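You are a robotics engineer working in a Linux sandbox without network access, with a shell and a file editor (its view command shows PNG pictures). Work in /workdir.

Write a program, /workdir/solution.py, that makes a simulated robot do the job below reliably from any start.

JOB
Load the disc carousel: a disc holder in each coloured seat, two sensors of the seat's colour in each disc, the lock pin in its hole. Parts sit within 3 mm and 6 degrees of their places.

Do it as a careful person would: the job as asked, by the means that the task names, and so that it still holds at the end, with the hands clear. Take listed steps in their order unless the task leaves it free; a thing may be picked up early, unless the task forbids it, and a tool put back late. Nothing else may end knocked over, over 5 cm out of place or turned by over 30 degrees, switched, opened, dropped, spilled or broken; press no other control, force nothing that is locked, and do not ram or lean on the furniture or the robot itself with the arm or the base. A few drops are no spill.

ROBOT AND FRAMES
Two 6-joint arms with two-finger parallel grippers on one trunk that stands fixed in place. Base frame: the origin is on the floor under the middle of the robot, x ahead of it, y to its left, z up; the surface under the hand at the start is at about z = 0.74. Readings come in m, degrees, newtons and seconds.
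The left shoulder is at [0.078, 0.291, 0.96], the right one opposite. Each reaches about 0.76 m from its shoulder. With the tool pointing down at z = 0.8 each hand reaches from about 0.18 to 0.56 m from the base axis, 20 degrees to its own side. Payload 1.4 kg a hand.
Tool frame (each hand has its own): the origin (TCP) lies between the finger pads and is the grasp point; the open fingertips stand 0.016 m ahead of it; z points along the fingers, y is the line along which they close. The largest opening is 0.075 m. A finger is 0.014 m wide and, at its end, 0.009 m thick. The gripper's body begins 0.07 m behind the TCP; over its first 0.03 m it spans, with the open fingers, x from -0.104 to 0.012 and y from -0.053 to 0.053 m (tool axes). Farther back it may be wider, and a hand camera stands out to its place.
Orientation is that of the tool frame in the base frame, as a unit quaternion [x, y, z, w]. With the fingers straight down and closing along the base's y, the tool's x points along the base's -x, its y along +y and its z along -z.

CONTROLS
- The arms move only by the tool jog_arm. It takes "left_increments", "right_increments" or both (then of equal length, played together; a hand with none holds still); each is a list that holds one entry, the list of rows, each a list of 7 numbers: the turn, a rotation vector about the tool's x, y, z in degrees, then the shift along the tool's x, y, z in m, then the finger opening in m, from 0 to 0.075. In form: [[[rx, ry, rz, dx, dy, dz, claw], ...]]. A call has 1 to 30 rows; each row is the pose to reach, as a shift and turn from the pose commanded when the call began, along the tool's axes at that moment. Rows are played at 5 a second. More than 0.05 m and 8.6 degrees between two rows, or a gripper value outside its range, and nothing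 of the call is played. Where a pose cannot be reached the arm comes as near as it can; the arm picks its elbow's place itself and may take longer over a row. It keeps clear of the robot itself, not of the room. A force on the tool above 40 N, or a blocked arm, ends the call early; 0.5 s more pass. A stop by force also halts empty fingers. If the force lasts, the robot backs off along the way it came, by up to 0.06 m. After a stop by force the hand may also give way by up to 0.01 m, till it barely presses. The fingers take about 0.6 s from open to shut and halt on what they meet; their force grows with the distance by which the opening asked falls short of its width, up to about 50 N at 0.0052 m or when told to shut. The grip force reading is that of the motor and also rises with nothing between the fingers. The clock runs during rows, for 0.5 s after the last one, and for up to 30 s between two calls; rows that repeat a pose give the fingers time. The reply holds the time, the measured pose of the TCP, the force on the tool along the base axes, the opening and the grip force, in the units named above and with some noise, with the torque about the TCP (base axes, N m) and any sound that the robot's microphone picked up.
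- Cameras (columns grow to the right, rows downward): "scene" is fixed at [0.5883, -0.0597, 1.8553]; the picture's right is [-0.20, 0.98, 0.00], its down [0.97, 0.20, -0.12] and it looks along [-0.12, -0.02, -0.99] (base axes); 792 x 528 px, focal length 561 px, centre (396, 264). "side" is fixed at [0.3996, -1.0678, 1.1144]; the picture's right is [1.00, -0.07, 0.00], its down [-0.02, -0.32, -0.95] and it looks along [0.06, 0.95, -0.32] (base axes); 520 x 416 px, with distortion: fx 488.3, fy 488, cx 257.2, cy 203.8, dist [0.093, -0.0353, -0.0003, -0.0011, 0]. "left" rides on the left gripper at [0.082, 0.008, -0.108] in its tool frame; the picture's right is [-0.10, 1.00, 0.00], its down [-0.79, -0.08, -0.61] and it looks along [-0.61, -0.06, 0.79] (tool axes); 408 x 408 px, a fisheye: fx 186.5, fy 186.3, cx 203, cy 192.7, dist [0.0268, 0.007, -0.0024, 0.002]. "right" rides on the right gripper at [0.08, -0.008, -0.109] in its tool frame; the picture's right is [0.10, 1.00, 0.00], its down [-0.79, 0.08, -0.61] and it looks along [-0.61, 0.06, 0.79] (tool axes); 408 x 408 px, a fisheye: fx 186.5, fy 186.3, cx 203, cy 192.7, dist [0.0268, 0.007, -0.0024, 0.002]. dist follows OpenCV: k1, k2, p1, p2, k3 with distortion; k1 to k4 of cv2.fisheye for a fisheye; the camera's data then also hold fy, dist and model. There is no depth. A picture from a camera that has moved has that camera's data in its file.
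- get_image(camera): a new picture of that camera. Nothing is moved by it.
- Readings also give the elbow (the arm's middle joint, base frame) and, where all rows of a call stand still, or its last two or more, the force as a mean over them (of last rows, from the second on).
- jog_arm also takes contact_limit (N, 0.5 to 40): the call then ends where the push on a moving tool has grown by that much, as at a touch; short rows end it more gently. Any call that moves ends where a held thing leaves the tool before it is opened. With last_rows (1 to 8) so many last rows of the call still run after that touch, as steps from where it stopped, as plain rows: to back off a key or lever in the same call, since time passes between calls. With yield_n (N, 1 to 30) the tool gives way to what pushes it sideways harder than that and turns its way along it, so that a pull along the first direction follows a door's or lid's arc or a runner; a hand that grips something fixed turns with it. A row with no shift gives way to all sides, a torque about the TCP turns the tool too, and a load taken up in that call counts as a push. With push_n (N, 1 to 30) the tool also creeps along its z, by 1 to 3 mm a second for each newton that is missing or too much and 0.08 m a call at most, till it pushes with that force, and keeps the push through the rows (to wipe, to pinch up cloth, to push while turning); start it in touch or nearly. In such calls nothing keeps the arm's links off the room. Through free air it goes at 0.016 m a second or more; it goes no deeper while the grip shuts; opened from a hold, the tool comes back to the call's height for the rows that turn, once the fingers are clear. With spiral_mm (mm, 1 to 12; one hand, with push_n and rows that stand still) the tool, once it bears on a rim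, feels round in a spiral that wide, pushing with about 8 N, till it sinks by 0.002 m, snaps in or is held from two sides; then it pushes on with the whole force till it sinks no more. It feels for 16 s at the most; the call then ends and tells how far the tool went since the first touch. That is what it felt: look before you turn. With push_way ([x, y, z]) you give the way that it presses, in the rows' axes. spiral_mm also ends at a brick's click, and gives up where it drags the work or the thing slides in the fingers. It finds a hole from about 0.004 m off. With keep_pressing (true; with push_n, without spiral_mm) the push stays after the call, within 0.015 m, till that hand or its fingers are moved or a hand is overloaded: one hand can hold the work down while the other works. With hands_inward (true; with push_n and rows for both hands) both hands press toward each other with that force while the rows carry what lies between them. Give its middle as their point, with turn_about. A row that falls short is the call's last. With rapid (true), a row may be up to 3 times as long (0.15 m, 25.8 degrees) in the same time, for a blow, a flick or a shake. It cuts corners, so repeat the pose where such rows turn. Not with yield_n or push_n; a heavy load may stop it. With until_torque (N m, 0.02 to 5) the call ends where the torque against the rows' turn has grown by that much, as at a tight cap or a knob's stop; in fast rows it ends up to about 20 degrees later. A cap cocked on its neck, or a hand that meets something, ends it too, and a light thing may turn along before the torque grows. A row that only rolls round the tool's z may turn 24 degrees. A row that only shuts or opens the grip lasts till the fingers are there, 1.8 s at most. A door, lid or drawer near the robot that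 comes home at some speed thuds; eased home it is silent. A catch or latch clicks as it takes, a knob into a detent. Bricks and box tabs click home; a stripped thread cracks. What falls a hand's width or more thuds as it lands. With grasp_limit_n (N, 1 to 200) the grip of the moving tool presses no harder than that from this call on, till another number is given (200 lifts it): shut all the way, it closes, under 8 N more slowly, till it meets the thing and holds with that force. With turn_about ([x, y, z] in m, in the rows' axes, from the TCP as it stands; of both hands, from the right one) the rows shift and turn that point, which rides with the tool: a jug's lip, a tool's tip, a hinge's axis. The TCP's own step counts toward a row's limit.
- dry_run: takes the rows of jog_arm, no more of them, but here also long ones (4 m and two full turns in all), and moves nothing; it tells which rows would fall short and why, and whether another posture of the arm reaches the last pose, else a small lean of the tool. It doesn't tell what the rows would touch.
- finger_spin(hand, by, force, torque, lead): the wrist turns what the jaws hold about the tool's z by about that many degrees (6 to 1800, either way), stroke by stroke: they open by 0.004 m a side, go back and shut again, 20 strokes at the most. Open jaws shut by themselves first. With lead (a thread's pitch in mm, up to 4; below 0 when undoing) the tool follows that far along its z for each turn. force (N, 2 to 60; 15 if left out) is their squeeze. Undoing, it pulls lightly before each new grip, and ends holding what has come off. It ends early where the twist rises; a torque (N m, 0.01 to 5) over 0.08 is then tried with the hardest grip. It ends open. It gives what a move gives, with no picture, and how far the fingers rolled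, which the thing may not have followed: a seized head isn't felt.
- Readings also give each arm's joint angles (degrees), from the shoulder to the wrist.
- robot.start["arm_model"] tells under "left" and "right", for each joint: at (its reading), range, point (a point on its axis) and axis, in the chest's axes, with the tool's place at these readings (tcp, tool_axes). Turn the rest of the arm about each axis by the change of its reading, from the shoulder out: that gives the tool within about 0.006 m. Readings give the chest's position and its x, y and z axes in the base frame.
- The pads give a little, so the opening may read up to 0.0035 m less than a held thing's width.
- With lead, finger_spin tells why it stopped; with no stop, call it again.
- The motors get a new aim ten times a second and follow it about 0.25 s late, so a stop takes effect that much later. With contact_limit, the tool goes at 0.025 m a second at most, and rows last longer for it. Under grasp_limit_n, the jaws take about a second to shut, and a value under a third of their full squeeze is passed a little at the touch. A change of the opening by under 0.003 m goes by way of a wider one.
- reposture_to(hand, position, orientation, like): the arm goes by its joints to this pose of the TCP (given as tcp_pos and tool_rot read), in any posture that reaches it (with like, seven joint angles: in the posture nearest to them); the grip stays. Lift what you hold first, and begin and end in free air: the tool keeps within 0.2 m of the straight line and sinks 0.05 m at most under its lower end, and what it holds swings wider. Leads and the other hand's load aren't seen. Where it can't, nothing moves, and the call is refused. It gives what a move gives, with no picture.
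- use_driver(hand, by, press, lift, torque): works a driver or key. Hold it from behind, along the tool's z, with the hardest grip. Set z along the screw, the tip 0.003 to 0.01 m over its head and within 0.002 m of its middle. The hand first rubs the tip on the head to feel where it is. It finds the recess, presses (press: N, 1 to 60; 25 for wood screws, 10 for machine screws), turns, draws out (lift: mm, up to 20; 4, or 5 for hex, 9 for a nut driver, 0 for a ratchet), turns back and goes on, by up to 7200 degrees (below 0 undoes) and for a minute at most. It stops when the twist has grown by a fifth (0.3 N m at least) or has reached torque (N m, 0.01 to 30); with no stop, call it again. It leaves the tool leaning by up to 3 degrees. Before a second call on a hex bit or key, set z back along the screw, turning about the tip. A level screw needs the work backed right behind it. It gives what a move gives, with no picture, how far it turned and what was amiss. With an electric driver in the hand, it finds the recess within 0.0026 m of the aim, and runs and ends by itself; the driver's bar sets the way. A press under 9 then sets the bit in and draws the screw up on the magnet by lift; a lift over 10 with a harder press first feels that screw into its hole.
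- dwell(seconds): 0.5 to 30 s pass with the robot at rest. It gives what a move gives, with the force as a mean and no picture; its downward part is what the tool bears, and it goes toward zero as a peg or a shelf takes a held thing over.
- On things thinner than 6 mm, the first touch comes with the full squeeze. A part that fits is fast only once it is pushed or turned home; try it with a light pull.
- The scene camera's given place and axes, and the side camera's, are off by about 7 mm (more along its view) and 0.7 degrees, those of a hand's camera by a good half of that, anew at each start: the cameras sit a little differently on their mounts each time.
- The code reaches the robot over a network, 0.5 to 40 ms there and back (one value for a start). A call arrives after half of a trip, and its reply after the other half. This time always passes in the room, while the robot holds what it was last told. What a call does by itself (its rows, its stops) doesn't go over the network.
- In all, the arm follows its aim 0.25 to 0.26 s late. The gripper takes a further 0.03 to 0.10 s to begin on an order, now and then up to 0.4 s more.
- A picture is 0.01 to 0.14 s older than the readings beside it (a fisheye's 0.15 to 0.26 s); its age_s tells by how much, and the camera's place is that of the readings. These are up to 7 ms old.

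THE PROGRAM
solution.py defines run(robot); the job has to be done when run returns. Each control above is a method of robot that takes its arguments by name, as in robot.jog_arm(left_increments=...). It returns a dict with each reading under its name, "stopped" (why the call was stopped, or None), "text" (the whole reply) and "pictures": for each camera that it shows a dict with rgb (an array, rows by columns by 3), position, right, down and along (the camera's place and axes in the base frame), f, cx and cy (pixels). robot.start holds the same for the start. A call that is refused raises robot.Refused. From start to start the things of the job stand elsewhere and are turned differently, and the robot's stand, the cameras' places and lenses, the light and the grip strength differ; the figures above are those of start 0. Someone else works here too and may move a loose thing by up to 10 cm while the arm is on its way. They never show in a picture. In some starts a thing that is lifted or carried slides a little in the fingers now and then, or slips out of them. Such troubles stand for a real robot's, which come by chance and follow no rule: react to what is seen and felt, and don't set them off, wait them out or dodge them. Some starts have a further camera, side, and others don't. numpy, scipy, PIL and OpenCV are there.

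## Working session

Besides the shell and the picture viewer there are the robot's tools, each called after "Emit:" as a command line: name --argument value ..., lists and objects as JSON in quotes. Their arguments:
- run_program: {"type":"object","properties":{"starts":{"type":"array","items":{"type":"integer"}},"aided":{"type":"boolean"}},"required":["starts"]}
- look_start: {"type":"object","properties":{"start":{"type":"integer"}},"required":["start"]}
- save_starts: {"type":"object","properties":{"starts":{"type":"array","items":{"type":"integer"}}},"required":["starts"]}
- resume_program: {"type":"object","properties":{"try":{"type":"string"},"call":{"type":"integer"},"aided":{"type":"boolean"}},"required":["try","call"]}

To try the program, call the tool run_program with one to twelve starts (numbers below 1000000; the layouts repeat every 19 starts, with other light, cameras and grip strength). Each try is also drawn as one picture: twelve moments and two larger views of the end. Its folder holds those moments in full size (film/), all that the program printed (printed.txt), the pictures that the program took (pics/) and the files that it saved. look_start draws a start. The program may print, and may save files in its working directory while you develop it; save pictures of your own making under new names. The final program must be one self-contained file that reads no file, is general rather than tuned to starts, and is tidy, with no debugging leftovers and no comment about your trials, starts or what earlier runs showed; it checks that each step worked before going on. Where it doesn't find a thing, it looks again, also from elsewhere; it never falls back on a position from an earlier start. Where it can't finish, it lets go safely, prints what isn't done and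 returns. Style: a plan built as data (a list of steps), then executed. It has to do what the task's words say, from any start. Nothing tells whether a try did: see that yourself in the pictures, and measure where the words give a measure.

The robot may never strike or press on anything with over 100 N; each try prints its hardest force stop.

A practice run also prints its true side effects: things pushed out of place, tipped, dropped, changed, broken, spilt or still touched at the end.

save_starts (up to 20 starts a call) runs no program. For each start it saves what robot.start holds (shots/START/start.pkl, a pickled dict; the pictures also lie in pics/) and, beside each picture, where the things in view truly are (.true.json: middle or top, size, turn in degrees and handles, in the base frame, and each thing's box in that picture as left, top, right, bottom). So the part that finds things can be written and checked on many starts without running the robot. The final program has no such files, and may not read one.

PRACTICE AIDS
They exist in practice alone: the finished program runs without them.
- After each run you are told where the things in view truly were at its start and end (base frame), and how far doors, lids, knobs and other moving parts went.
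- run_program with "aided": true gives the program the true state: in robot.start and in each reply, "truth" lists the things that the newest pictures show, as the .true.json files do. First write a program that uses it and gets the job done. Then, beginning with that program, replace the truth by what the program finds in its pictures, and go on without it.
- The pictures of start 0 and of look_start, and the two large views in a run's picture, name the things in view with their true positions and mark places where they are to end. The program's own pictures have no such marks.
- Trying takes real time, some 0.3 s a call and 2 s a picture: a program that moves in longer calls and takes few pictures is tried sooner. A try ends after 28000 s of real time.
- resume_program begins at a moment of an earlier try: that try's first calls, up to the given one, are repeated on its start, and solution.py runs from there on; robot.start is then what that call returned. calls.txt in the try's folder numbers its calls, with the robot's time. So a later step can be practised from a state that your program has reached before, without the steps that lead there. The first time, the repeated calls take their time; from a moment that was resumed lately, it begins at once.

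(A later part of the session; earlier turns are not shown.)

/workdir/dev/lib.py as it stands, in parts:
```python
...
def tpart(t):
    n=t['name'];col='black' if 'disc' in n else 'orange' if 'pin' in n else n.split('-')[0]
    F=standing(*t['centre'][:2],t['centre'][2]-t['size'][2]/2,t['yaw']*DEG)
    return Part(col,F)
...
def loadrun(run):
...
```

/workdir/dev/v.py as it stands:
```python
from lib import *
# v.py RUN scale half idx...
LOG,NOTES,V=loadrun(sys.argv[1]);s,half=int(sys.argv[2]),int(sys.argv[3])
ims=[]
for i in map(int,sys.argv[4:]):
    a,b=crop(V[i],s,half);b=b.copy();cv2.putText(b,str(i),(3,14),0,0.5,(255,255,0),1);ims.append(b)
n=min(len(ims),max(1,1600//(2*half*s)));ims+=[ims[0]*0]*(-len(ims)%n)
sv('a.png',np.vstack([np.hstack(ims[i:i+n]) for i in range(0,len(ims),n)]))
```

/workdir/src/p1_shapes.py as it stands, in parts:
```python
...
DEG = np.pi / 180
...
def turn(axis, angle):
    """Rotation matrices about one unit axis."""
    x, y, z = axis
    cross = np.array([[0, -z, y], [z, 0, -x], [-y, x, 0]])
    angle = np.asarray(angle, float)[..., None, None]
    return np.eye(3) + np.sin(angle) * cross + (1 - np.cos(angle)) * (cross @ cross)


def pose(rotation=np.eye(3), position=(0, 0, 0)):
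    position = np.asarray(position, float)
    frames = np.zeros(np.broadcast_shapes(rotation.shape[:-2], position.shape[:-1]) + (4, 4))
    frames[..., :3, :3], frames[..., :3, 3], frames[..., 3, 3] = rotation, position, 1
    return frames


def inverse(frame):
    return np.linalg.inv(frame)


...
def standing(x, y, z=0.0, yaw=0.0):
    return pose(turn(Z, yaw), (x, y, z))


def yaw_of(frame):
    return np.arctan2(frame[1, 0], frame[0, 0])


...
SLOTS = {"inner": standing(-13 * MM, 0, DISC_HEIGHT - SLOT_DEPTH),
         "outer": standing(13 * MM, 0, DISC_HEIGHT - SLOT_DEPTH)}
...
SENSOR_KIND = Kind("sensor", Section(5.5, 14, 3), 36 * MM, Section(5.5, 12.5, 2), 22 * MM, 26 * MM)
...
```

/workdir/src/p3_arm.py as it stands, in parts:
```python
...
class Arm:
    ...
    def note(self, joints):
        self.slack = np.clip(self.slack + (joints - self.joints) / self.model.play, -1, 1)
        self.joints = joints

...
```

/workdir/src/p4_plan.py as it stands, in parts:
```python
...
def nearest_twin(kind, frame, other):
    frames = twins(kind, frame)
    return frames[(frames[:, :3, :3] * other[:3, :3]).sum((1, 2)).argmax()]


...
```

Emit:
run_program --starts '[3,4,5,6]' --aided true

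```text
start 3: the program ran to its end; ended at 1002 s after 826 calls; force stops 0; side effects: none; picture: runs/012_start3/film.png
truly, at the start (base frame, m): disc holder middle [0.228, 0.121, 0.75], turned -164.0 degrees; green-top sensor middle [0.473, -0.239, 0.758], turned 171.0 degrees; green-top sensor middle [0.23, -0.255, 0.758], turned -41.0 degrees; disc holder middle [0.437, 0.27, 0.75], turned 17.0 degrees; blue-top sensor middle [0.321, -0.216, 0.758], turned -37.0 degrees; blue-top sensor middle [0.523, -0.374, 0.758], turned 26.0 degrees; disc holder middle [0.409, 0.12, 0.75], turned -84.0 degrees; purple-top sensor middle [0.467, -0.352, 0.758], turned 29.0 degrees; purple-top sensor middle [0.248, -0.185, 0.758], turned 104.0 degrees; disc holder middle [0.348, 0.315, 0.75], turned -100.0 degrees; red-top sensor middle [0.481, -0.442, 0.758], turned 51.0 degrees; red-top sensor middle [0.221, -0.321, 0.758], turned 54.0 degrees; disc holder middle [0.496, 0.07, 0.75], turned -13.0 degrees; yellow-top sensor middle [0.303, -0.542, 0.758], turned -147.0 degrees; yellow-top sensor middle [0.229, -0.394, 0.758], turned -56.0 degrees; lock pin middle [0.424, -0.54, 0.763], turned -150.0 degrees
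truly, at the end (base frame, m): disc holder middle [0.408, -0.156, 0.796], turned 15.0 degrees; green-top sensor middle [0.317, -0.118, 0.815], turned -57.0 degrees; green-top sensor middle [0.296, -0.133, 0.815], turned 127.0 degrees; disc holder middle [0.471, -0.071, 0.796], turned 92.0 degrees; blue-top sensor middle [0.411, -0.17, 0.815], turned 15.0 degrees; blue-top sensor middle [0.405, -0.145, 0.815], turned 11.0 degrees; disc holder middle [0.408, 0.016, 0.796], turned 158.0 degrees; purple-top sensor middle [0.476, -0.07, 0.815], turned 92.0 degrees; purple-top sensor middle [0.457, -0.072, 0.816], turned -88.0 degrees; disc holder middle [0.308, -0.124, 0.796], turned -54.0 degrees; red-top sensor middle [0.403, 0.003, 0.816], turned -22.0 degrees; red-top sensor middle [0.411, 0.021, 0.815], turned 158.0 degrees; disc holder middle [0.307, -0.016, 0.796], turned -127.0 degrees; yellow-top sensor middle [0.316, -0.022, 0.815], turned -127.0 degrees; yellow-top sensor middle [0.296, -0.008, 0.815], turned 53.0 degrees; lock pin middle [0.264, -0.07, 0.785], turned -150.0 degrees
not home
not home
not home
not home
not home
not home
real 1293 in calls 1153 calls 827

start 4: the program ran to its end; ended at 1114 s after 944 calls; force stops 0; side effects: none; picture: runs/012_start4/film.png
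truly, at the start (base frame, m): disc holder middle [0.535, -0.109, 0.75], turned 72.0 degrees; green-top sensor middle [0.257, -0.601, 0.758], turned -77.0 degrees; green-top sensor middle [0.46, -0.454, 0.758], turned -81.0 degrees; disc holder middle [0.49, 0.143, 0.75], turned 91.0 degrees; blue-top sensor middle [0.253, -0.283, 0.758], turned -77.0 degrees; blue-top sensor middle [0.444, -0.51, 0.758], turned 53.0 degrees; disc holder middle [0.255, 0.26, 0.75], turned -27.0 degrees; purple-top sensor middle [0.442, -0.596, 0.758], turned 71.0 degrees; purple-top sensor middle [0.476, -0.301, 0.758], turned -152.0 degrees; disc holder middle [0.4, 0.093, 0.75], turned -66.0 degrees; red-top sensor middle [0.537, -0.373, 0.758], turned 53.0 degrees; red-top sensor middle [0.512, -0.477, 0.758], turned -64.0 degrees; disc holder middle [0.53, 0.039, 0.75], turned -127.0 degrees; yellow-top sensor middle [0.209, -0.457, 0.758], turned -125.0 degrees; yellow-top sensor middle [0.216, -0.158, 0.758], turned -79.0 degrees; lock pin middle [0.536, -0.27, 0.763], turned -166.0 degrees
truly, at the end (base frame, m): disc holder middle [0.307, -0.223, 0.796], turned -60.0 degrees; green-top sensor middle [0.317, -0.218, 0.815], turned 118.0 degrees; green-top sensor middle [0.295, -0.231, 0.815], turned -64.0 degrees; disc holder middle [0.407, -0.085, 0.796], turned 159.0 degrees; blue-top sensor middle [0.41, -0.262, 0.815], turned 18.0 degrees; blue-top sensor middle [0.404, -0.243, 0.816], turned -162.0 degrees; disc holder middle [0.308, -0.117, 0.796], turned -125.0 degrees; purple-top sensor middle [0.454, -0.172, 0.819], turned -83.0 degrees; purple-top sensor middle [0.475, -0.17, 0.815], turned -89.0 degrees; disc holder middle [0.47, -0.17, 0.796], turned 91.0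 degrees; red-top sensor middle [0.403, -0.098, 0.816], turned -21.0 degrees; red-top sensor middle [0.41, -0.079, 0.815], turned -21.0 degrees; disc holder middle [0.408, -0.257, 0.796], turned 18.0 degrees; yellow-top sensor middle [0.209, -0.457, 0.758], turned -125.0 degrees; yellow-top sensor middle [0.317, -0.123, 0.815], turned 55.0 degrees; lock pin middle [0.264, -0.17, 0.785], turned 177.0 degrees
not home
not home
not home
not home
not home
yellow sensor in the outer slot no such part can be reached
yellow sensor in the outer slot no such part can be reached
yellow sensor in the outer slot no such part can be reached
yellow sensor in the outer slot no such part can be reached
not home
real 1437 in calls 1288 calls 945

start 5: the program ran to its end; ended at 1179 s after 1027 calls; force stops 0; side effects: none; picture: runs/012_start5/film.png
truly, at the start (base frame, m): disc holder middle [0.585, 0.099, 0.75], turned -106.0 degrees; green-top sensor middle [0.333, -0.241, 0.758], turned -55.0 degrees; green-top sensor middle [0.497, -0.494, 0.758], turned -42.0 degrees; disc holder middle [0.569, 0.192, 0.75], turned -56.0 degrees; blue-top sensor middle [0.324, -0.592, 0.758], turned 56.0 degrees; blue-top sensor middle [0.269, -0.354, 0.758], turned -83.0 degrees; disc holder middle [0.263, -0.113, 0.75], turned 112.0 degrees; purple-top sensor middle [0.607, -0.456, 0.758], turned -131.0 degrees; purple-top sensor middle [0.438, -0.589, 0.758], turned 95.0 degrees; disc holder middle [0.443, 0.271, 0.75], turned -83.0 degrees; red-top sensor middle [0.309, -0.006, 0.758], turned -147.0 degrees; red-top sensor middle [0.56, -0.531, 0.758], turned -139.0 degrees; disc holder middle [0.394, 0.037, 0.75], turned 86.0 degrees; yellow-top sensor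 middle [0.617, -0.103, 0.758], turned 9.0 degrees; yellow-top sensor middle [0.586, -0.273, 0.758], turned -71.0 degrees; lock pin middle [0.576, -0.328, 0.763], turned -22.0 degrees
truly, at the end (base frame, m): disc holder middle [0.357, -0.173, 0.796], turned -49.0 degrees; green-top sensor middle [0.346, -0.183, 0.815], turned -51.0 degrees; green-top sensor middle [0.366, -0.166, 0.815], turned 128.0 degrees; disc holder middle [0.357, -0.066, 0.796], turned -126.0 degrees; blue-top sensor middle [0.454, -0.196, 0.815], turned -160.0 degrees; blue-top sensor middle [0.462, -0.221, 0.815], turned 22.0 degrees; disc holder middle [0.457, -0.207, 0.796], turned 18.0 degrees; purple-top sensor middle [0.526, -0.12, 0.815], turned -92.0 degrees; purple-top sensor middle [0.506, -0.118, 0.816], turned 88.0 degrees; disc holder middle [0.458, -0.035, 0.796], turned 155.0 degrees; red-top sensor middle [0.453, -0.045, 0.815], turned 155.0 degrees; red-top sensor middle [0.464, -0.021, 0.815], turned 152.0 degrees; disc holder middle [0.52, -0.12, 0.796], turned 88.0 degrees; yellow-top sensor middle [0.34, -0.072, 0.819], turned 126.0 degrees; yellow-top sensor middle [0.367, -0.073, 0.815], turned -126.0 degrees; lock pin middle [0.267, -0.056, 0.763], turned -138.0 degrees
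not home
not home
not home
not home
not home
not home
real 1537 in calls 1381 calls 1028

start 6: the program ran to its end; ended at 1146 s after 947 calls; force stops 0; side effects: none; picture: runs/012_start6/film.png
truly, at the start (base frame, m): disc holder middle [0.276, 0.209, 0.75], turned -144.0 degrees; green-top sensor middle [0.542, -0.364, 0.758], turned -123.0 degrees; green-top sensor middle [0.288, -0.533, 0.758], turned -33.0 degrees; disc holder middle [0.408, 0.16, 0.75], turned -14.0 degrees; blue-top sensor middle [0.551, -0.31, 0.758], turned -84.0 degrees; blue-top sensor middle [0.289, -0.189, 0.758], turned 93.0 degrees; disc holder middle [0.359, 0.388, 0.75], turned -72.0 degrees; purple-top sensor middle [0.233, -0.46, 0.758], turned -144.0 degrees; purple-top sensor middle [0.498, -0.434, 0.758], turned 172.0 degrees; disc holder middle [0.5, 0.238, 0.75], turned -51.0 degrees; red-top sensor middle [0.22, -0.377, 0.758], turned 105.0 degrees; red-top sensor middle [0.227, -0.249, 0.758], turned 104.0 degrees; disc holder middle [0.511, 0.065, 0.75], turned 109.0 degrees; yellow-top sensor middle [0.225, -0.319, 0.758], turned -145.0 degrees; yellow-top sensor middle [0.485, -0.242, 0.758], turned 167.0 degrees; lock pin middle [0.537, -0.201, 0.763], turned 107.0 degrees
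truly, at the end (base frame, m): disc holder middle [0.407, -0.156, 0.796], turned 16.0 degrees; green-top sensor middle [0.295, -0.132, 0.815], turned -58.0 degrees; green-top sensor middle [0.316, -0.118, 0.815], turned 122.0 degrees; disc holder middle [0.307, -0.124, 0.796], turned -55.0 degrees; blue-top sensor middle [0.404, -0.145, 0.815], turned -163.0 degrees; blue-top sensor middle [0.411, -0.17, 0.815], turned -164.0 degrees; disc holder middle [0.306, -0.017, 0.796], turned -126.0 degrees; purple-top sensor middle [0.46, -0.07, 0.815], turned 92.0 degrees; purple-top sensor middle [0.478, -0.08, 0.811], turned 175.0 degrees; disc holder middle [0.471, -0.07, 0.796], turned 90.0 degrees; red-top sensor middle [0.414, 0.03, 0.815], turned 160.0 degrees; red-top sensor middle [0.414, 0.006, 0.824], turned -18.0 degrees; disc holder middle [0.409, 0.016, 0.796], turned 160.0 degrees; yellow-top sensor middle [0.294, -0.008, 0.815], turned -128.0 degrees; yellow-top sensor middle [0.316, -0.023, 0.815], turned -129.0 degrees; lock pin middle [0.264, -0.07, 0.785], turned 137.0 degrees
disc holder in the blue seat the right arm can't reach
not home
purple sensor in the inner slot the right arm was stopped: row 2 (row 2: joint 6 at its end (1 is at the shoulder); short by 0.004 m and 1.0 degrees)
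not home
purple sensor in the outer slot no such part can be reached
purple sensor in the outer slot no such part can be reached
purple sensor in the outer slot no such part can be reached
purple sensor in the outer slot no such part can be reached
not home
real 1425 in calls 1285 calls 948
```

```bash
cd /workdir; ls runs/012_start3/film; grep -n "STEP\|placed\|TEXT\|TROUBLE" runs/012_start3/log.txt | cut -c1-150
```

```text
00_0s.png
01_34s.png
02_82s.png
03_123s.png
04_175s.png
05_249s.png
06_343s.png
07_470s.png
08_646s.png
09_758s.png
10_887s.png
11_1002s.png
13:  29 STEP disc holder in the purple seat loose [('ora', 0.92), ('yel', 0.91), ('red', 0.84), ('pur', 0.82), ('yel', 0.87), ('blu', 0.88), ('red', 0
42:  55   placed off [-2.1 1.5 0.0][0.0 0.0 0.7]
43:  55 STEP disc holder in the red seat loose 15
72:  83   placed off [1.1 0.8 0.0][0.0 0.0 -1.0]
73:  83 STEP disc holder in the yellow seat loose 14
102: 112   placed off [0.6 -0.2 0.0][0.0 0.0 -0.4]
103: 112 STEP disc holder in the green seat loose 13
132: 137   placed off [1.1 0.2 0.0][0.0 0.0 -1.2]
133: 137 STEP disc holder in the blue seat loose 12
162: 159   placed off [-0.5 0.7 0.0][0.0 0.0 -0.1]
163: 159 STEP disc holder in the blue seat loose 12
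192: 181   placed off [0.6 -1.0 0.0][0.0 0.0 -0.6]
193: 181 STEP green sensor in the inner slot loose 11
288: 261   placed off [0.4 -1.0 0.0][0.0 0.0 -0.1]
289: 261 STEP green sensor in the outer slot loose 10
384: 341   placed off [0.2 0.5 0.0][0.0 0.0 -0.1]
385: 341 STEP blue sensor in the inner slot loose 9
418: 374   placed off [-0.9 -0.4 0.0][0.0 0.0 -1.2]
419: 374 STEP blue sensor in the outer slot loose 8
514: 460   placed off [0.2 0.4 0.0][0.0 0.0 1.2]
515: 460 STEP purple sensor in the inner slot loose 7
557: 494   placed off [-0.4 -0.5 0.0][0.0 0.0 1.1]
558: 494 STEP purple sensor in the outer slot loose 6
653: 577   placed off [-0.1 -0.4 0.0][0.0 0.0 0.7]
654: 577 STEP red sensor in the inner slot loose 5
687: 600   placed off [0.2 -1.8 0.0][0.0 0.0 1.8]
688: 600 STEP red sensor in the outer slot loose 4
786: 690   placed off [-1.2 0.9 0.0][0.0 0.0 0.2]
787: 690 STEP yellow sensor in the inner slot loose 3
889: 773   placed off [1.0 -0.8 0.0][0.0 0.0 0.4]
890: 773 STEP yellow sensor in the outer slot loose 2
923: 797   placed off [-0.2 0.6 0.0][0.0 0.0 0.2]
924: 797 STEP lock pin in its hole loose 1
954: 825   placed off [-1.3 -0.2 0.0][0.0 0.0 -0.1]
```

View /workdir/runs/012_start3/film.png

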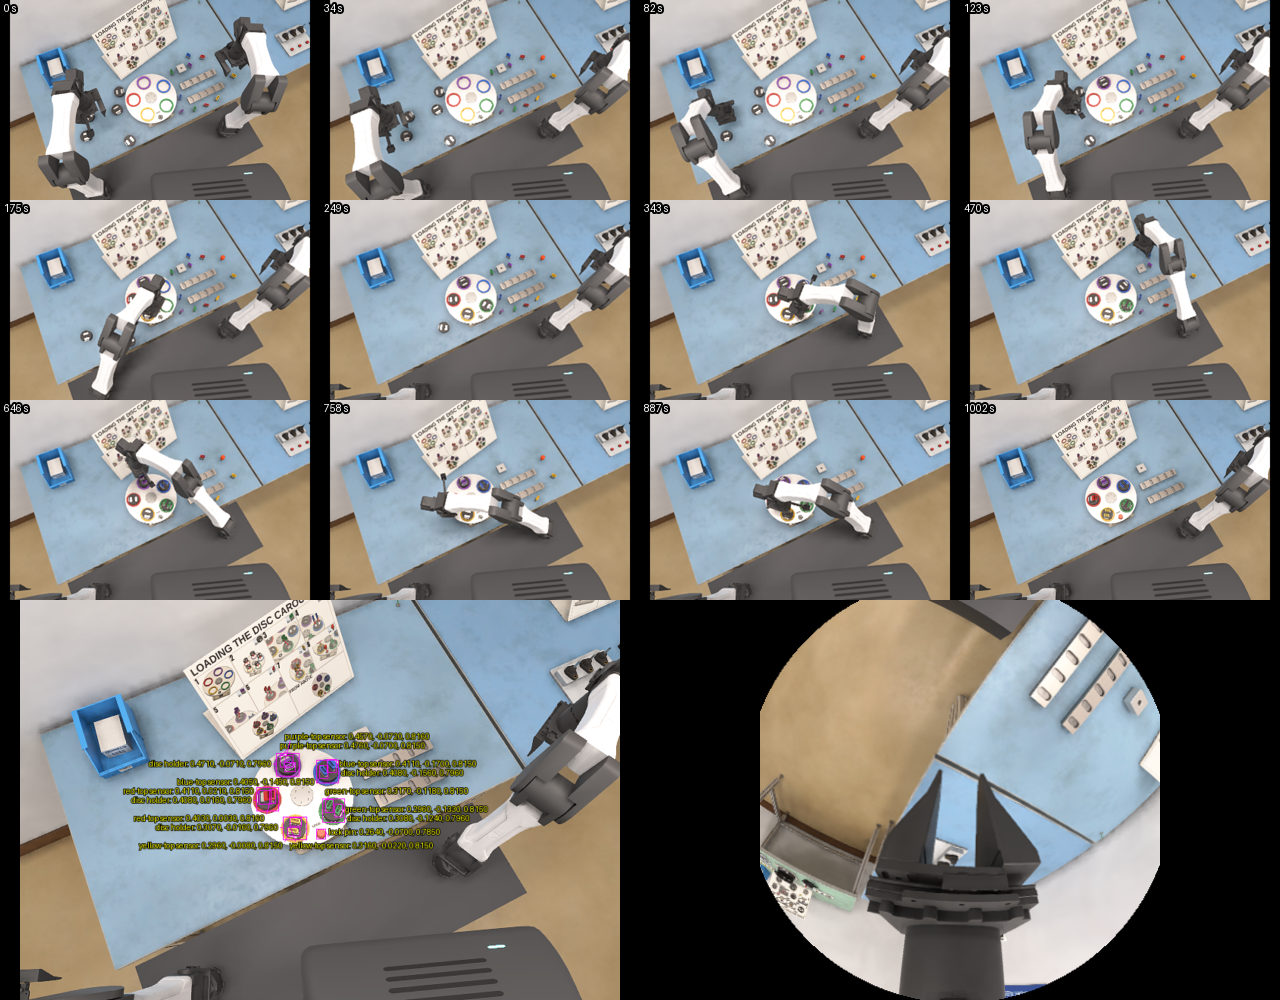

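```bash
cd /workdir; export OMP_NUM_THREADS=1 OPENBLAS_NUM_THREADS=1; sed -n '193,232p;558,590p;645,653p' runs/012_start3/log.txt | cut -c1-150; python3 - <<'E'
import sys;sys.path.insert(0,'dev')
from lib import *
LOG,NOTES,V=loadrun('012_3')
print([i for i in V if 494<i<=600 or i>780])
E
```

```text
 181 STEP green sensor in the inner slot loose 11
 181  TAKE right green [92.5 -170.0 0.0] tilt 0 w [11.0] pad [0.0 0.0 26.0] skew [0. 0.] cost 0.1 last True
 183   look r True 62 0.94 tip moved [0.3 -2.2 0.4] q [6, 48, 71, 60, 90, 18]
 183     refit green 44 0.76 [-0.0 -0.0 0.0][0.0 0.0 0.0] at [91.5 -169.2 0.0] 82.2
 184   line z [58.0] miss [-0.3 -0.2 1.0] F [-0.1, -0.9, 1.1]
 185   look r True 57 0.92 tip moved [-0.7 1.7 -0.5] q [7, 51, 74, 56, 89, 16]
 185     refit green 37 0.64 [-0.3 0.4 0.0][0.0 0.0 2.0] at [91.1 -169.5 0.0] 84.2
 186   settle True 1 [-0.6 1.8 0.5] -> [-1.1 0.6 -1.1] [ 0.2  0.3 -0.6]
 187   line z [36.0] miss [1.3 -0.6 -0.6] F [0.9, -0.3, 1.5]
 191   settle True 4 [1.3 -0.6 -0.6] -> [-0.1 -0.2 0.5] [-0.4  0.7  0.3]
 192   grip [0.0 8.8] 57.6
 193   look r True 45 0.79 tip moved [-0.5 0.1 -0.4] q [7, 53, 75, 53, 90, 14]
 193     refit green 23 0.4 [0.5 0.9 0.0][0.0 0.0 2.4] at [90.2 -168.8 0.0] 86.6
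 194   line z [70.3] miss [-2.3 -1.2 -2.3] F [-1.5, 0.5, -2.5]
 194   held off [1.0 -1.6 0.7][-1.0 -0.5 2.0]
 194  PUT [-64.5 -47.5 57.0]
 196   look r True 174 1.02 tip moved [0.3 -0.1 0.2] q [43, 16, 114, 50, 91, -78]
 196     refit green 17 0.29 [-0.1 0.1 -0.0][-0.0 -0.0 -0.1] at [-62.4 -49.2 89.4] -145.3
 196     refit black 73 0.83 [-1.5 0.9 0.0][0.0 0.0 0.7] at [-73.5 -54.7 46.0] -144.5
 197   line z [108.3] miss [0.0 -0.3 -1.5] F [0.6, 0.4, 2.1]
 198   look r True 159 1.01 tip moved [1.1 0.0 -0.8] q [44, 18, 116, 46, 91, -78]
 198     refit green 22 0.38 [-0.2 -0.1 -0.0][0.0 -0.0 -0.0] at [-61.7 -47.5 70.7] -144.6
 198     refit black 73 0.87 [-0.2 0.2 0.0][0.0 0.0 -0.3] at [-73.2 -54.8 46.0] -144.8
 200   settle True 2 [0.9 -0.1 -0.3] -> [-0.1 0.2 1.3] [ 0.2 -0.2  0.5]
 201   line z [95.3] miss [0.3 1.5 6.4] F [-1.4, -2.3, 6.6]
 202   look r True 148 0.97 tip moved [1.0 0.6 -0.0] q [44, 18, 116, 44, 91, -78]
 202     refit green 19 0.33 [-0.4 0.0 -0.0][-0.0 -0.0 0.0] at [-60.8 -44.9 66.3] -144.7
 202     refit black 72 0.85 [-0.1 0.1 0.0][0.0 0.0 -0.8] at [-73.0 -54.8 46.0] -145.6
 203   line z [108.3] miss [-3.4 -1.6 -1.1] F [2.0, 2.5, -1.6]
 204   look r True 163 1.01 tip moved [0.4 0.9 -0.2] q [44, 18, 116, 46, 90, -77]
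 204     refit green 19 0.33 [-0.0 0.0 -0.0][-0.0 0.0 -0.1] at [-65.5 -48.3 71.7] -145.9
 204     refit black 73 0.84 [0.1 -0.1 0.0][0.0 0.0 1.0] at [-73.2 -54.8 46.0] -144.6
 206   settle True 2 [-2.9 -1.0 0.7] -> [0.0 0.5 -0.6] [0.1 0.3 0.2]
 207   line z [95.3] miss [0.3 0.5 6.0] F [0.9, 1.0, 8.0]
 208   look r True 161 1.02 tip moved [1.0 0.7 0.4] q [44, 19, 116, 45, 91, -78]
 208     refit green 20 0.34 [-0.1 -0.0 -0.0][0.0 -0.0 -0.1] at [-61.2 -46.0 66.3] -144.9
 208     refit black 63 0.77 [-0.1 0.4 0.0][0.0 0.0 -1.5] at [-72.8 -55.1 46.0] -146.1
 209   line z [108.3] miss [-3.5 -2.5 -3.2] F [0.3, 0.7, -3.0]
 210   look r True 160 1.0 tip moved [0.7 0.5 -0.3] q [43, 18, 116, 46, 91, -77]
 210     refit green 20 0.34 [0.0 -0.0 -0.0][-0.0 0.0 -0.2] at [-65.1 -50.1 69.5] -146.3
 494 STEP purple sensor in the outer slot loose 6
 494  TAKE right purple [87.1 -283.0 0.0] tilt 8 w [25.0] pad [0.0 0.0 32.0] skew [0. 0.] cost 1.4 last True
 496   look r False 0 0.0 tip moved [-0.2 -0.7 0.7] q [-10, 38, 87, 50, 96, 52]
 496     refit purple 48 0.83 [-0.0 -0.0 0.0][0.0 0.0 0.6] at [85.8 -280.4 0.0] 118.8
 497   line z [63.9] miss [0.3 0.0 -0.2] F [0.3, -0.9, 2.5]
 498   look r False 0 0.0 tip moved [-0.4 0.5 -0.8] q [-9, 41, 90, 44, 96, 53]
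 498     refit purple 50 0.86 [-0.3 0.8 0.0][0.0 0.0 0.4] at [85.3 -281.1 0.0] 119.2
 498   settle True 0 [0.4 1.2 -1.0] -> [0.4 1.2 -1.0] [-0.2  0.  -0.5]
 499   line z [41.9] miss [-0.6 1.1 0.4] F [1.1, 0.2, 1.4]
 500   settle True 1 [-0.6 1.1 0.4] -> [0.4 0.5 -0.0] [ 0.4 -0.1 -0.6]
 501   grip [0.0 24.0] 58.7
 502   look r False 0 0.0 tip moved [-0.2 0.1 -0.6] q [-10, 43, 92, 41, 95, 53]
 502     refit purple 37 0.64 [0.0 0.3 0.0][0.0 0.0 -0.1] at [85.1 -281.2 0.0] 119.1
 503   line z [76.1] miss [-2.6 0.3 -2.7] F [-1.0, 0.1, -2.4]
 503   held off [-0.3 0.9 0.8][0.3 0.3 0.5]
 503  PUT [105.5 -2.3 57.0]
 505   look r True 116 1.05 tip moved [-0.8 0.7 -0.3] q [27, 57, 46, 71, 91, 25]
 505     refit purple 25 0.43 [2.0 0.4 -0.1][-0.0 0.1 -0.4] at [101.3 -1.4 82.6] -176.2
 505     refit black 21 0.66 [-0.5 1.3 0.0][0.0 0.0 -1.1] at [91.9 -2.0 46.0] 2.8
 506   line z [114.2] miss [1.5 1.1 1.7] F [-2.4, -0.6, 1.4]
 507   look r True 104 1.06 tip moved [0.4 -0.7 0.2] q [27, 58, 46, 69, 92, 26]
 507     refit purple 27 0.47 [0.2 0.2 -0.0][-0.0 0.0 -0.4] at [106.8 -1.1 74.9] -177.4
 507     refit black 21 0.58 [-0.7 0.3 0.0][0.0 0.0 -0.4] at [91.2 -1.7 46.0] 2.5
 515   settle False 8 [2.6 0.1 3.9] -> [-2.3 -2.0 -0.8] [-0.5  0.5 -0.3]
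 516   line z [101.2] miss [-0.5 -0.2 8.0] F [8.0, 3.6, 3.7]
 517   look r True 110 1.06 tip moved [0.1 -0.6 0.4] q [27, 57, 49, 67, 92, 26]
 517     refit purple 26 0.45 [-0.0 -0.0 -0.0][0.0 0.0 -0.2] at [103.9 -2.0 68.4] -177.6
 517     refit black 20 0.62 [-0.4 -0.1 0.0][0.0 0.0 -1.2] at [90.8 -1.8 46.0] 1.3
 518   line z [114.2] miss [-1.3 0.4 2.0] F [0.0, 0.3, -0.6]
 519   look r True 104 1.0 tip moved [0.1 0.5 0.1] q [27, 57, 47, 69, 92, 27]
 519     refit purple 26 0.45 [-0.0 0.0 -0.0][0.0 0.0 0.0] at [102.5 -0.7 75.2] -178.8
 519     refit black 18 0.56 [0.1 0.2 0.0][0.0 0.0 -1.0] at [90.9 -1.6 46.0] 0.3
 525   settle True 6 [-1.4 0.8 4.2] -> [-0.4 -0.4 -0.7] [0.2 0.5 0.3]
 572   line z [101.4] miss [-0.0 0.3 8.4] F [6.4, 4.2, 2.7]
 573   look r True 104 1.05 tip moved [0.1 -0.3 0.0] q [27, 57, 49, 67, 92, 27]
 573     refit purple 26 0.45 [-0.0 -0.0 -0.0][0.0 0.0 0.1] at [103.8 -1.2 68.4] -179.2
 573     refit black 20 0.62 [0.1 -0.0 0.0][0.0 0.0 -0.8] at [90.7 -1.6 46.0] 0.1
 575   grip [32.0 32.0] 0.0
 576   line z [145.0] miss [-2.3 -1.6 -6.0] F [-5.0, -2.4, -1.7]
 577   look r True 113 1.0 tip moved [0.1 0.4 0.1] q [27, 57, 43, 74, 92, 27]
 577     refit purple 0 0.0 [0.0 0.0 0.0][0.0 0.0 -0.0] at [103.8 -1.2 57.0] -179.2
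 577   placed off [-0.1 -0.4 0.0][0.0 0.0 0.7]
[496, 498, 502, 505, 507, 517, 519, 527, 529, 538, 540, 544, 546, 556, 558, 561, 563, 568, 570, 573, 577, 579, 581, 586, 589, 591, 596, 600, 782, 785, 787, 793, 797, 799, 801, 811, 814, 816, 821, 825]
```

```bash
cd /workdir; export OMP_NUM_THREADS=1 OPENBLAS_NUM_THREADS=1; python3 dev/v.py 012_3 4 50 185 193 198 202 498 502 507 517 573 577 596 600
```

```text
(no output)
```

View /workdir/tmp/a.png

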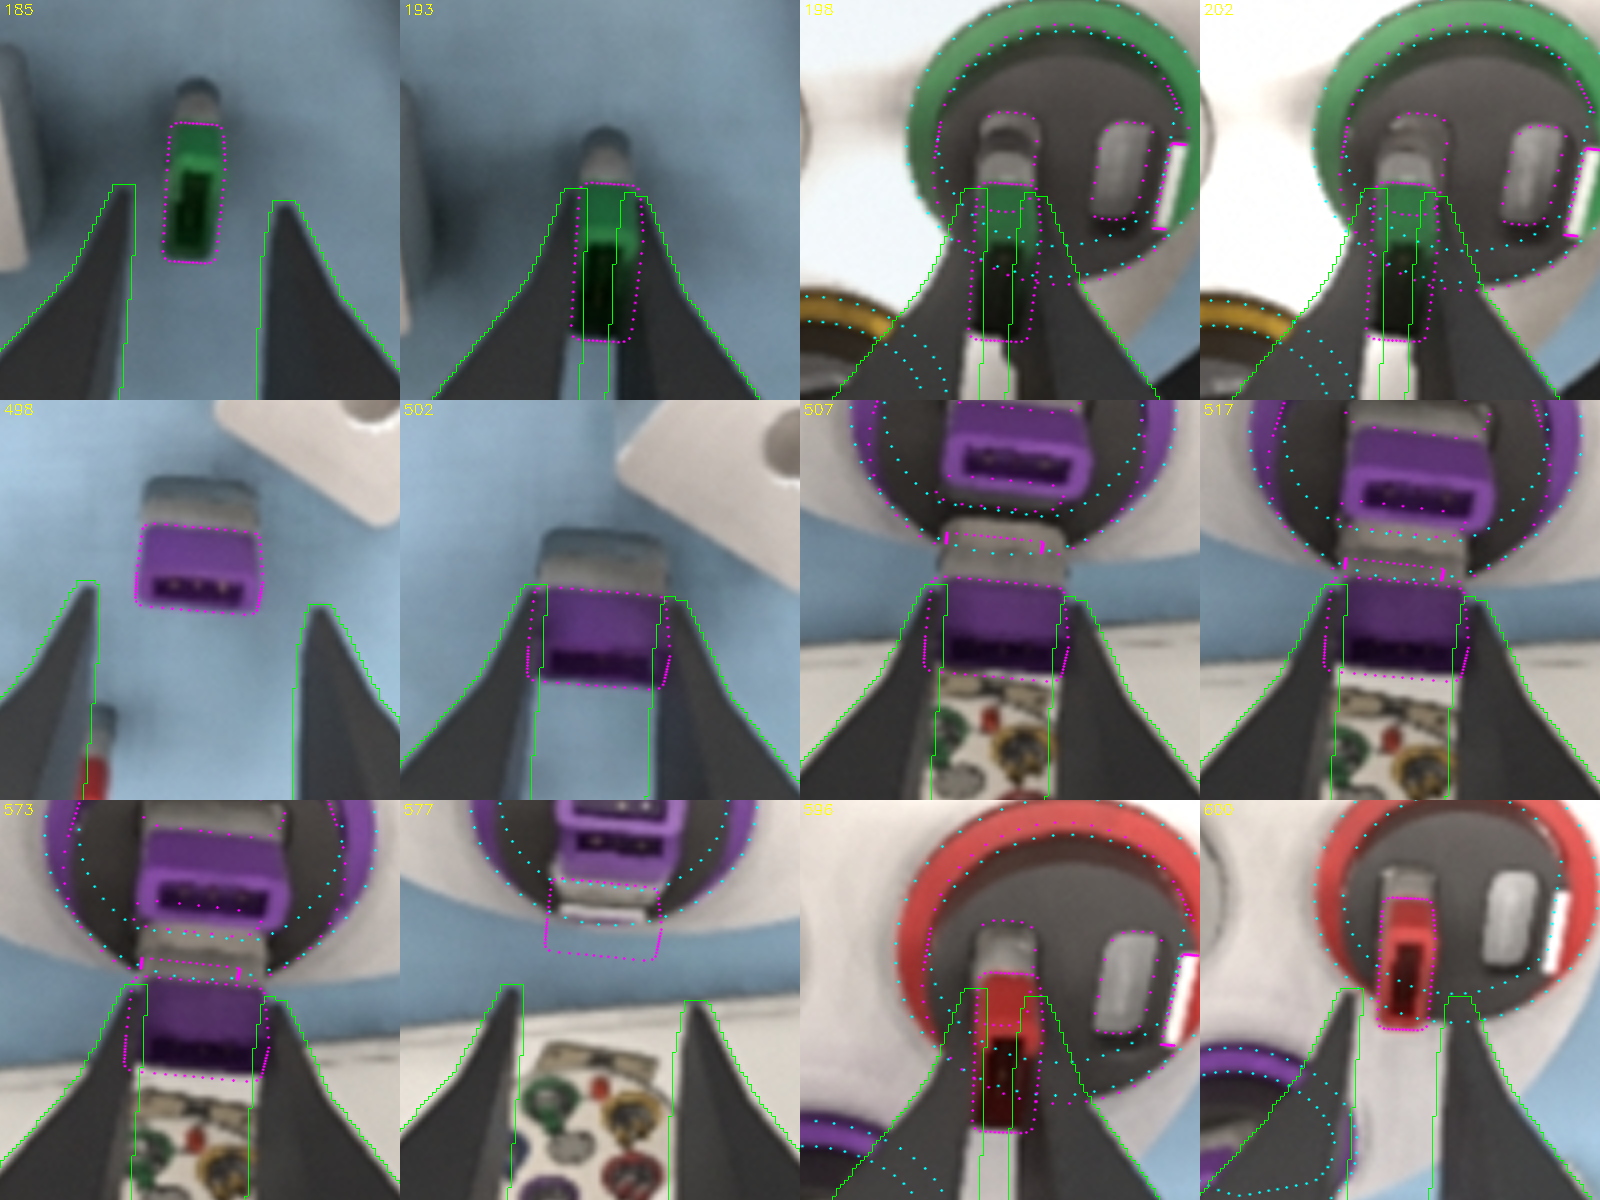

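```bash
cd /workdir; sed -n '198,203p' runs/012_start3/calls.txt | cut -c1-200; cat > solution.py <<'E'
import numpy as np, time
from scipy.spatial.transform import Rotation as R
np.set_printoptions(precision=1,suppress=True,linewidth=200)
def run(robot):
    s=robot.start;p0=np.array(s['right_tcp_pos']);q0=s['right_tool_rot'];R0=R.from_quat(q0).as_matrix()
    def rel(r): return R0.T@(np.array(r['right_tcp_pos'])-p0)*1000
    def jog(rows,**k): return robot.jog_arm(right_increments=[[[0,0,0,x/1000,y/1000,z/1000,0] for x,y,z in rows]],**k)
    def odd(r): return {k:v for k,v in r.items() if v and not k.startswith(('left_','right_','chest','left joints','right joints')) and k not in('text','truth','pictures')}
    for n,(dx,dy) in enumerate([(0,0),(0,2),(0,-3),(3,0),(-3,0),(2.5,2.5),(-2.5,-2.5),(0,4.5)]):
        r=jog([(dx,dy,0),(dx,dy,2),(dx,dy,4),(dx,dy,4)]);a=rel(r);t=r['time_s']
        r=jog([(0,0,0)]*3,push_n=8,spiral_mm=5)
        print((dx,dy),'from',a,'to',rel(r),'F',r['right_contact_force'],'dt',round(r['time_s']-t,1),odd(r))
        r=jog([(0,0,0)]*3);b=rel(r);F=r['right_contact_force']
        r=jog([(0,0,-5),(0,0,-10),(0,0,-15),(0,0,-20),(0,0,-20)]);c=rel(r)
        r=robot.reposture_to(hand='right',position=p0.tolist(),orientation=q0)
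        print('   still',b,F,'up',c,'back',rel(r),odd(r))
E
```

```text
198 305.2 s get_image
199 306.3 s jog_arm
200 307.2 s jog_arm
201 308.8 s jog_arm
202 309.2 s get_image
203 310.4 s jog_arm
```

Emit:
resume_program --try "012_start3" --call 200

```text
start 3: the program ran to its end; ended at 487 s after 40 calls; force stops 0; side effects: rt green is still touched; picture: runs/013_start3/film.png
truly, at the start (base frame, m): disc holder middle [0.228, 0.121, 0.75], turned -164.0 degrees; green-top sensor middle [0.473, -0.239, 0.758], turned 171.0 degrees; green-top sensor middle [0.23, -0.255, 0.758], turned -41.0 degrees; disc holder middle [0.437, 0.27, 0.75], turned 17.0 degrees; blue-top sensor middle [0.321, -0.216, 0.758], turned -37.0 degrees; blue-top sensor middle [0.523, -0.374, 0.758], turned 26.0 degrees; disc holder middle [0.409, 0.12, 0.75], turned -84.0 degrees; purple-top sensor middle [0.467, -0.352, 0.758], turned 29.0 degrees; purple-top sensor middle [0.248, -0.185, 0.758], turned 104.0 degrees; disc holder middle [0.348, 0.315, 0.75], turned -100.0 degrees; red-top sensor middle [0.481, -0.442, 0.758], turned 51.0 degrees; red-top sensor middle [0.221, -0.321, 0.758], turned 54.0 degrees; disc holder middle [0.496, 0.07, 0.75], turned -13.0 degrees; yellow-top sensor middle [0.303, -0.542, 0.758], turned -147.0 degrees; yellow-top sensor middle [0.229, -0.394, 0.758], turned -56.0 degrees; lock pin middle [0.424, -0.54, 0.763], turned -150.0 degrees
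truly, at the end (base frame, m): disc holder middle [0.409, -0.156, 0.796], turned 16.0 degrees; green-top sensor middle [0.315, -0.112, 0.83], turned -56.0 degrees; green-top sensor middle [0.23, -0.255, 0.758], turned -41.0 degrees; disc holder middle [0.47, -0.07, 0.796], turned 92.0 degrees; blue-top sensor middle [0.321, -0.216, 0.758], turned -37.0 degrees; blue-top sensor middle [0.523, -0.374, 0.758], turned 26.0 degrees; disc holder middle [0.407, 0.016, 0.796], turned 163.0 degrees; purple-top sensor middle [0.467, -0.352, 0.758], turned 29.0 degrees; purple-top sensor middle [0.248, -0.185, 0.758], turned 104.0 degrees; disc holder middle [0.307, -0.123, 0.796], turned -52.0 degrees; red-top sensor middle [0.481, -0.442, 0.758], turned 51.0 degrees; red-top sensor middle [0.221, -0.321, 0.758], turned 54.0 degrees; disc holder middle [0.307, -0.017, 0.796], turned -127.0 degrees; yellow-top sensor middle [0.303, -0.542, 0.758], turned -147.0 degrees; yellow-top sensor middle [0.229, -0.394, 0.758], turned -56.0 degrees; lock pin middle [0.424, -0.54, 0.763], turned -150.0 degrees
(0, 0) from [-0.3 -0.3  0.2] to [-2.6 -1.4  5.1] F [-0.2, -3.8, 9.2] dt 17.9 {'time_s': 327.0, 'the right tool went since the first touch': [-0.0011, -0.0004, 0.0005]}
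   still [-2.7 -1.5  5.1] [0.0, -4.7, 8.4] up [-7.4 12.7  3.8] back [ 0.3  0.9 -0.8] {'time_s': 330.5}
(0, 2) from [ 0.   0.7 -0.3] to [-2.1  1.2  5.7] F [2.9, 0.3, 8.9] dt 17.5 {'time_s': 349.4, 'the right tool went since the first touch': [0.0002, -0.0009, -0.0001]}
   still [-1.7  1.5  5.9] [2.5, -1.2, 8.8] up [-1.4 17.3  4. ] back [-0.1  0.9 -1.1] {'time_s': 352.9}
(0, -3) from [ 0.5 -1.3  1.4] to [-1.4 -2.2  5.7] F [1.9, 0.4, 9.1] dt 17.6 {'time_s': 371.8, 'the right tool went since the first touch': [0.0, -0.0014, 0.0]}
   still [-1.5 -2.   5.8] [2.2, 0.8, 9.6] up [-0.2 18.9  3.8] back [ 0.2  0.4 -1. ] {'time_s': 375.2}
(3, 0) from [ 3.3 -0.2  0.7] to [-0.7  0.   5.7] F [3.2, -1.1, 7.0] dt 17.5 {'time_s': 394.1, 'the right tool went since the first touch': [-0.0011, -0.0002, 0.0004]}
   still [-0.9  0.1  5.8] [2.3, -2.2, 8.9] up [-4.2 15.9  4.3] back [ 0.4  0.6 -1.4] {'time_s': 397.6}
(-3, 0) from [-1.4  0.9  1.3] to [-2.7 -0.3  5.8] F [3.3, 0.3, 8.9] dt 17.5 {'time_s': 416.5, 'the right tool went since the first touch': [-0.0003, -0.0008, 0.0]}
   still [-2.5 -0.2  5.8] [2.8, -0.5, 8.8] up [-1.8 16.2  4.4] back [ 0.3  0.5 -0.9] {'time_s': 420.0}
(2.5, 2.5) from [2.4 0.6 0.4] to [-2.1  3.5  6. ] F [0.2, -4.5, 9.8] dt 17.6 {'time_s': 438.9, 'the right tool went since the first touch': [-0.0017, 0.0003, 0.0002]}
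   still [-2.4  3.7  6. ] [-0.2, -3.6, 9.9] up [-6.4 14.9  4.1] back [-0.   0.8 -1.3] {'time_s': 442.3}
(-2.5, -2.5) from [-1.2 -1.5  2. ] to [-5.3 -2.3  5.4] F [-1.3, -5.1, 10.6] dt 17.5 {'time_s': 461.2, 'the right tool went since the first touch': [-0.0012, 0.0003, 0.0007]}
   still [-5.4 -2.3  5.4] [-0.3, -4.5, 9.0] up [-13.6  11.5   4.2] back [-0.6  1.4 -0.9] {'time_s': 464.7}
(0, 4.5) from [0.4 3.7 2.1] to [-0.5  3.9  6.5] F [1.7, 0.5, 8.6] dt 17.6 {'time_s': 483.6, 'the right tool went since the first touch': [0.0006, -0.0013, -0.0007]}
   still [-0.4  4.   6.5] [1.7, 1.0, 8.7] up [0.6 6.8 4.5] back [ 0.   1.1 -0.9] {'time_s': 487.1}
```

```bash
cd /workdir; export OMP_NUM_THREADS=1 OPENBLAS_NUM_THREADS=1; cat > dev/a1.py <<'E'
from lib import *
def truths(v,C):
    P=[tpart(t) for t in v.truth]
    for p in P:
        p.frame=inverse(C)@p.frame@standing(0,0,0,-90*DEG if p.colour=='black' else 90*DEG)
        if p.colour=='black': p.frame=p.frame@standing(0.002,0)
    return P
def trueC(NOTES):
    C=[d for k,i,s,d in NOTES if k=='take'][0]['carousel']
    return standing(np.round((C[0,3]-0.03)/0.05)*0.05+0.03,np.round((C[1,3]-0.03)/0.05)*0.05+0.03,0.74)
def f(v,n=1): return '['+' '.join(f'{x:5.{n}f}' for x in v)+']'
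if __name__=='__main__':
  for run in sys.argv[1:]:
    LOG,NOTES,V=loadrun(run);C=trueC(NOTES)
    puts=[(i,d) for k,i,s,d in NOTES if k=='put'];takes=[(i,d) for k,i,s,d in NOTES if k=='take']
    for i0,d in puts:
        if abs(d['depth']-0.009)>1e-4: continue
        i1=min([i for i,_ in takes if i>i0]+[9999]);tk=[t for i,t in takes if i<i0][-1]
        rows=[]
        for i in V:
            v=V[i]
            if not i0<=i<i1 or len(v.refits)<2: continue
            (c,s),(_,h)=v.refits[:2];T=truths(v,C)
            try:
                ts=min([p for p in T if p.colour==c],key=lambda p:np.linalg.norm(p.frame[:3,3]-s['frame'][:3,3]));th=min([p for p in T if p.colour=='black'],key=lambda p:np.linalg.norm(p.frame[:3,3]-h['frame'][:3,3]))
            except ValueError: continue
            slot=min(SLOTS.values(),key=lambda S:np.linalg.norm((h['frame']@S)[:2,3]-d['goal'][:2,3]))
            mid=s['frame']@standing(0,0,0.018);tm=nearest_twin(SENSOR_KIND,ts.frame,s['frame'])@standing(0,0,0.018)
            tool=v.frame@inverse(v.note['mount']);H=pose(turn(Z,yaw_of(th.frame)))
            e=lambda a,b:np.r_[H[:3,:3].T@(a[:3,3]-b[:3,3])*1000,((yaw_of(a)-yaw_of(b))/DEG+90)%180-90]
            rows.append((i,e(tm,th.frame@slot@standing(0,0,0.018)),e(mid,tm),e(h['frame'],th.frame),H[:3,:3].T@tool[:3,0]))
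        A=np.array([r[2] for r in rows]);B=np.array([r[3] for r in rows])
        print(run,i0,c[:3],'w',round(tk['width']*1000),'tool x',f(rows[0][4]),'err sensor',f(A.mean(0)),'disc',f(B.mean(0)))
        print('      low:',' '.join(f"({r[1][0]:.1f},{r[1][1]:.1f},{r[1][2]:.0f},{r[1][3]:.0f}°)" for r in rows[2::2]))
E
python3 dev/a1.py 012_3 012_4
```

```text
012_3 195 gre w 11 tool x [  0.0   1.0   0.0] err sensor [ -0.2   2.0   0.6   2.0] disc [ -0.3   1.7  -0.0  -1.4]
      low: (-3.2,-1.1,9,-2°) (-1.0,-1.4,9,-2°) (-2.0,0.6,9,-3°) (-1.8,-0.8,9,-4°) (-0.6,0.8,9,-4°) (-2.6,-0.2,9,-4°) (-2.6,-0.2,9,-3°) (0.2,0.2,5,-4°)
012_3 274 gre w 11 tool x [  0.1   0.9   0.4] err sensor [  0.3  -0.3   1.5   2.9] disc [  0.1   1.3  -0.0  -1.9]
      low: (-0.0,0.2,8,-6°) (0.6,1.0,8,-4°) (-1.3,3.6,9,-4°) (-0.8,0.8,8,-4°) (-2.9,4.8,9,-3°) (-1.0,2.2,9,-6°) (-1.4,0.0,9,-4°) (-0.2,1.6,8,-6°)
012_3 358 blu w 11 tool x [ -0.0  -1.0  -0.0] err sensor [ -0.4  -1.3  -1.3   4.3] disc [ -0.4  -1.7  -0.0   0.1]
      low: (-0.4,0.1,-0,-4°)
012_3 387 blu w 11 tool x [ -0.0  -1.0   0.1] err sensor [ -0.6  -0.8  -0.5   3.5] disc [  0.5   0.4  -0.0  -3.1]
      low: (1.8,0.4,9,-4°) (0.5,-0.3,8,-5°) (0.1,1.9,9,-7°) (0.3,3.1,9,-7°) (0.8,0.9,9,-8°) (0.3,3.1,9,-7°) (1.3,2.9,9,-8°) (0.5,-0.0,9,-8°)
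012_3 472 pur w 11 tool x [ -0.0  -1.0   0.0] err sensor [ -0.5  -0.8  -1.3   2.5] disc [ -0.2  -1.7  -0.0   1.1]
      low: (2.0,0.3,9,-3°) (-0.0,-0.6,-0,-0°)
012_3 504 pur w 25 tool x [ -1.0  -0.0  -0.1] err sensor [ -4.2  -1.5   2.5  -0.5] disc [ -2.1  -0.7  -0.0  -1.3]
      low: (2.0,0.4,9,1°) (5.1,1.3,9,-2°) (4.1,1.3,9,-2°) (3.1,2.4,9,-1°) (3.1,1.4,9,-1°) (3.1,1.4,9,-1°) (2.1,1.4,9,-1°) (2.0,0.4,9,-1°)
012_3 588 red w 11 tool x [  0.0   1.0   0.0] err sensor [  0.8   2.0   0.7   3.3] disc [ -0.4   1.2  -0.0  -0.5]
      low: (-0.4,-0.7,-0,-3°)
012_3 612 red w 11 tool x [ -0.1  -1.0   0.3] err sensor [ -0.3  -0.8  -1.6   2.5] disc [  0.6   0.2  -0.0  -2.9]
      low: (4.6,-1.7,9,-5°) (3.4,-1.1,9,-5°) (3.4,-1.1,9,-5°) (0.2,-0.8,8,-5°) (-0.1,0.3,5,-4°) (1.5,-1.2,9,-6°) (1.2,-0.2,9,-6°) (2.5,-0.5,9,-4°)
012_3 699 yel w 11 tool x [  0.0   1.0  -0.0] err sensor [  0.5   0.6  -2.2   5.4] disc [ -0.4   1.5  -0.0  -1.4]
      low: (-2.0,-1.0,9,-5°) (-1.8,0.4,9,-7°) (-1.0,1.0,9,-7°) (-1.8,0.4,9,-7°) (-1.2,-0.4,9,-7°) (-1.8,0.4,9,-7°) (-1.0,1.0,9,-7°) (-1.0,1.0,9,-7°)
012_3 784 yel w 25 tool x [ -1.0   0.0  -0.0] err sensor [ -0.5   0.3  -2.1   0.2] disc [ -1.7  -0.3  -0.0  -1.3]
      low: (-0.6,1.1,-0,-1°)
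012_4 223 gre w 11 tool x [  0.0   1.0  -0.0] err sensor [  0.7   0.2  -3.0   3.1] disc [ -0.4   1.8  -0.0  -1.4]
      low: (-1.7,2.8,9,-4°) (-2.3,2.0,9,-3°) (-2.3,2.0,9,-3°) (-1.5,1.4,8,-5°) (-1.5,1.2,8,-5°) (-3.7,1.2,9,-5°) (-1.0,1.6,-0,-3°)
012_4 307 gre w 11 tool x [ -0.1  -1.0  -0.0] err sensor [ -0.6  -0.7  -1.7   3.0] disc [  0.3   0.4  -0.0  -3.0]
      low: (-0.6,0.9,-0,-4°)
012_4 334 blu w 11 tool x [ -0.0  -1.0  -0.0] err sensor [ -0.2  -1.0  -1.9   3.1] disc [ -0.5  -1.4  -0.0   0.5]
      low: (-0.4,0.5,-0,-3°)
012_4 365 blu w 11 tool x [ -0.0  -1.0   0.0] err sensor [ -0.8  -1.2  -1.1   6.0] disc [  0.5  -1.0  -0.0  -0.7]
      low: (1.4,2.0,9,-4°) (2.7,2.7,9,-5°) (0.5,2.3,9,-6°) (2.7,2.7,9,-8°) (2.4,1.7,9,-7°) (2.4,1.7,9,-7°) (1.1,1.1,9,-9°) (2.4,1.7,9,-10°)
012_4 446 pur w 11 tool x [  0.1   1.0   0.0] err sensor [  0.4   0.5  -2.7   3.5] disc [ -0.7   1.8  -0.0  -0.8]
      low: (0.0,2.2,9,-3°) (-1.9,3.2,9,-4°) (0.1,3.2,9,-5°) (0.0,2.2,9,-4°) (-3.0,1.2,9,-3°) (-1.0,2.2,9,-2°) (0.0,2.2,9,-5°) (0.0,1.2,9,-4°)
012_4 533 pur w 11 tool x [ -0.1  -1.0   0.0] err sensor [ -0.7  -1.6  -0.1   2.5] disc [ -0.1  -1.2  -0.0  -1.7]
      low: (3.0,0.7,9,-6°) (4.0,1.7,9,-5°) (3.0,0.7,9,-4°) (4.0,0.7,9,-5°) (5.0,1.7,9,-4°) (4.0,1.7,9,-4°) (2.0,0.7,9,-4°) (2.0,0.7,9,-4°)
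012_4 638 red w 11 tool x [  0.1   1.0   0.0] err sensor [  0.3   2.0  -0.3   4.2] disc [ -0.7   1.6  -0.0  -0.5]
      low: (-0.7,-0.0,-0,-3°)
012_4 674 red w 11 tool x [  0.1   1.0  -0.1] err sensor [  0.8   2.5  -0.4   3.8] disc [  0.5   3.2  -0.0  -1.9]
      low: (-0.1,0.1,8,-5°) (1.1,-0.5,9,-6°) (2.4,-1.1,9,-6°) (1.1,-0.5,9,-7°) (-0.7,-0.9,8,-5°) (0.6,-1.5,9,-5°) (1.2,-0.2,9,-6°) (1.5,-1.2,9,-6°)
012_4 759 yel w 11 tool x [  0.1   1.0   0.0] err sensor [  1.5   2.7   1.0   5.7] disc [  0.2   2.0  -0.0  -1.8]
      low: (-1.7,-2.8,9,-5°) (-2.0,-0.6,9,-6°) (-3.4,-0.3,9,-7°) (-1.5,-1.4,9,-8°) (-2.8,-1.1,9,-9°) (-2.8,-1.1,9,-9°) (-3.4,-0.3,9,-8°) (-0.9,-2.2,9,-8°)
```

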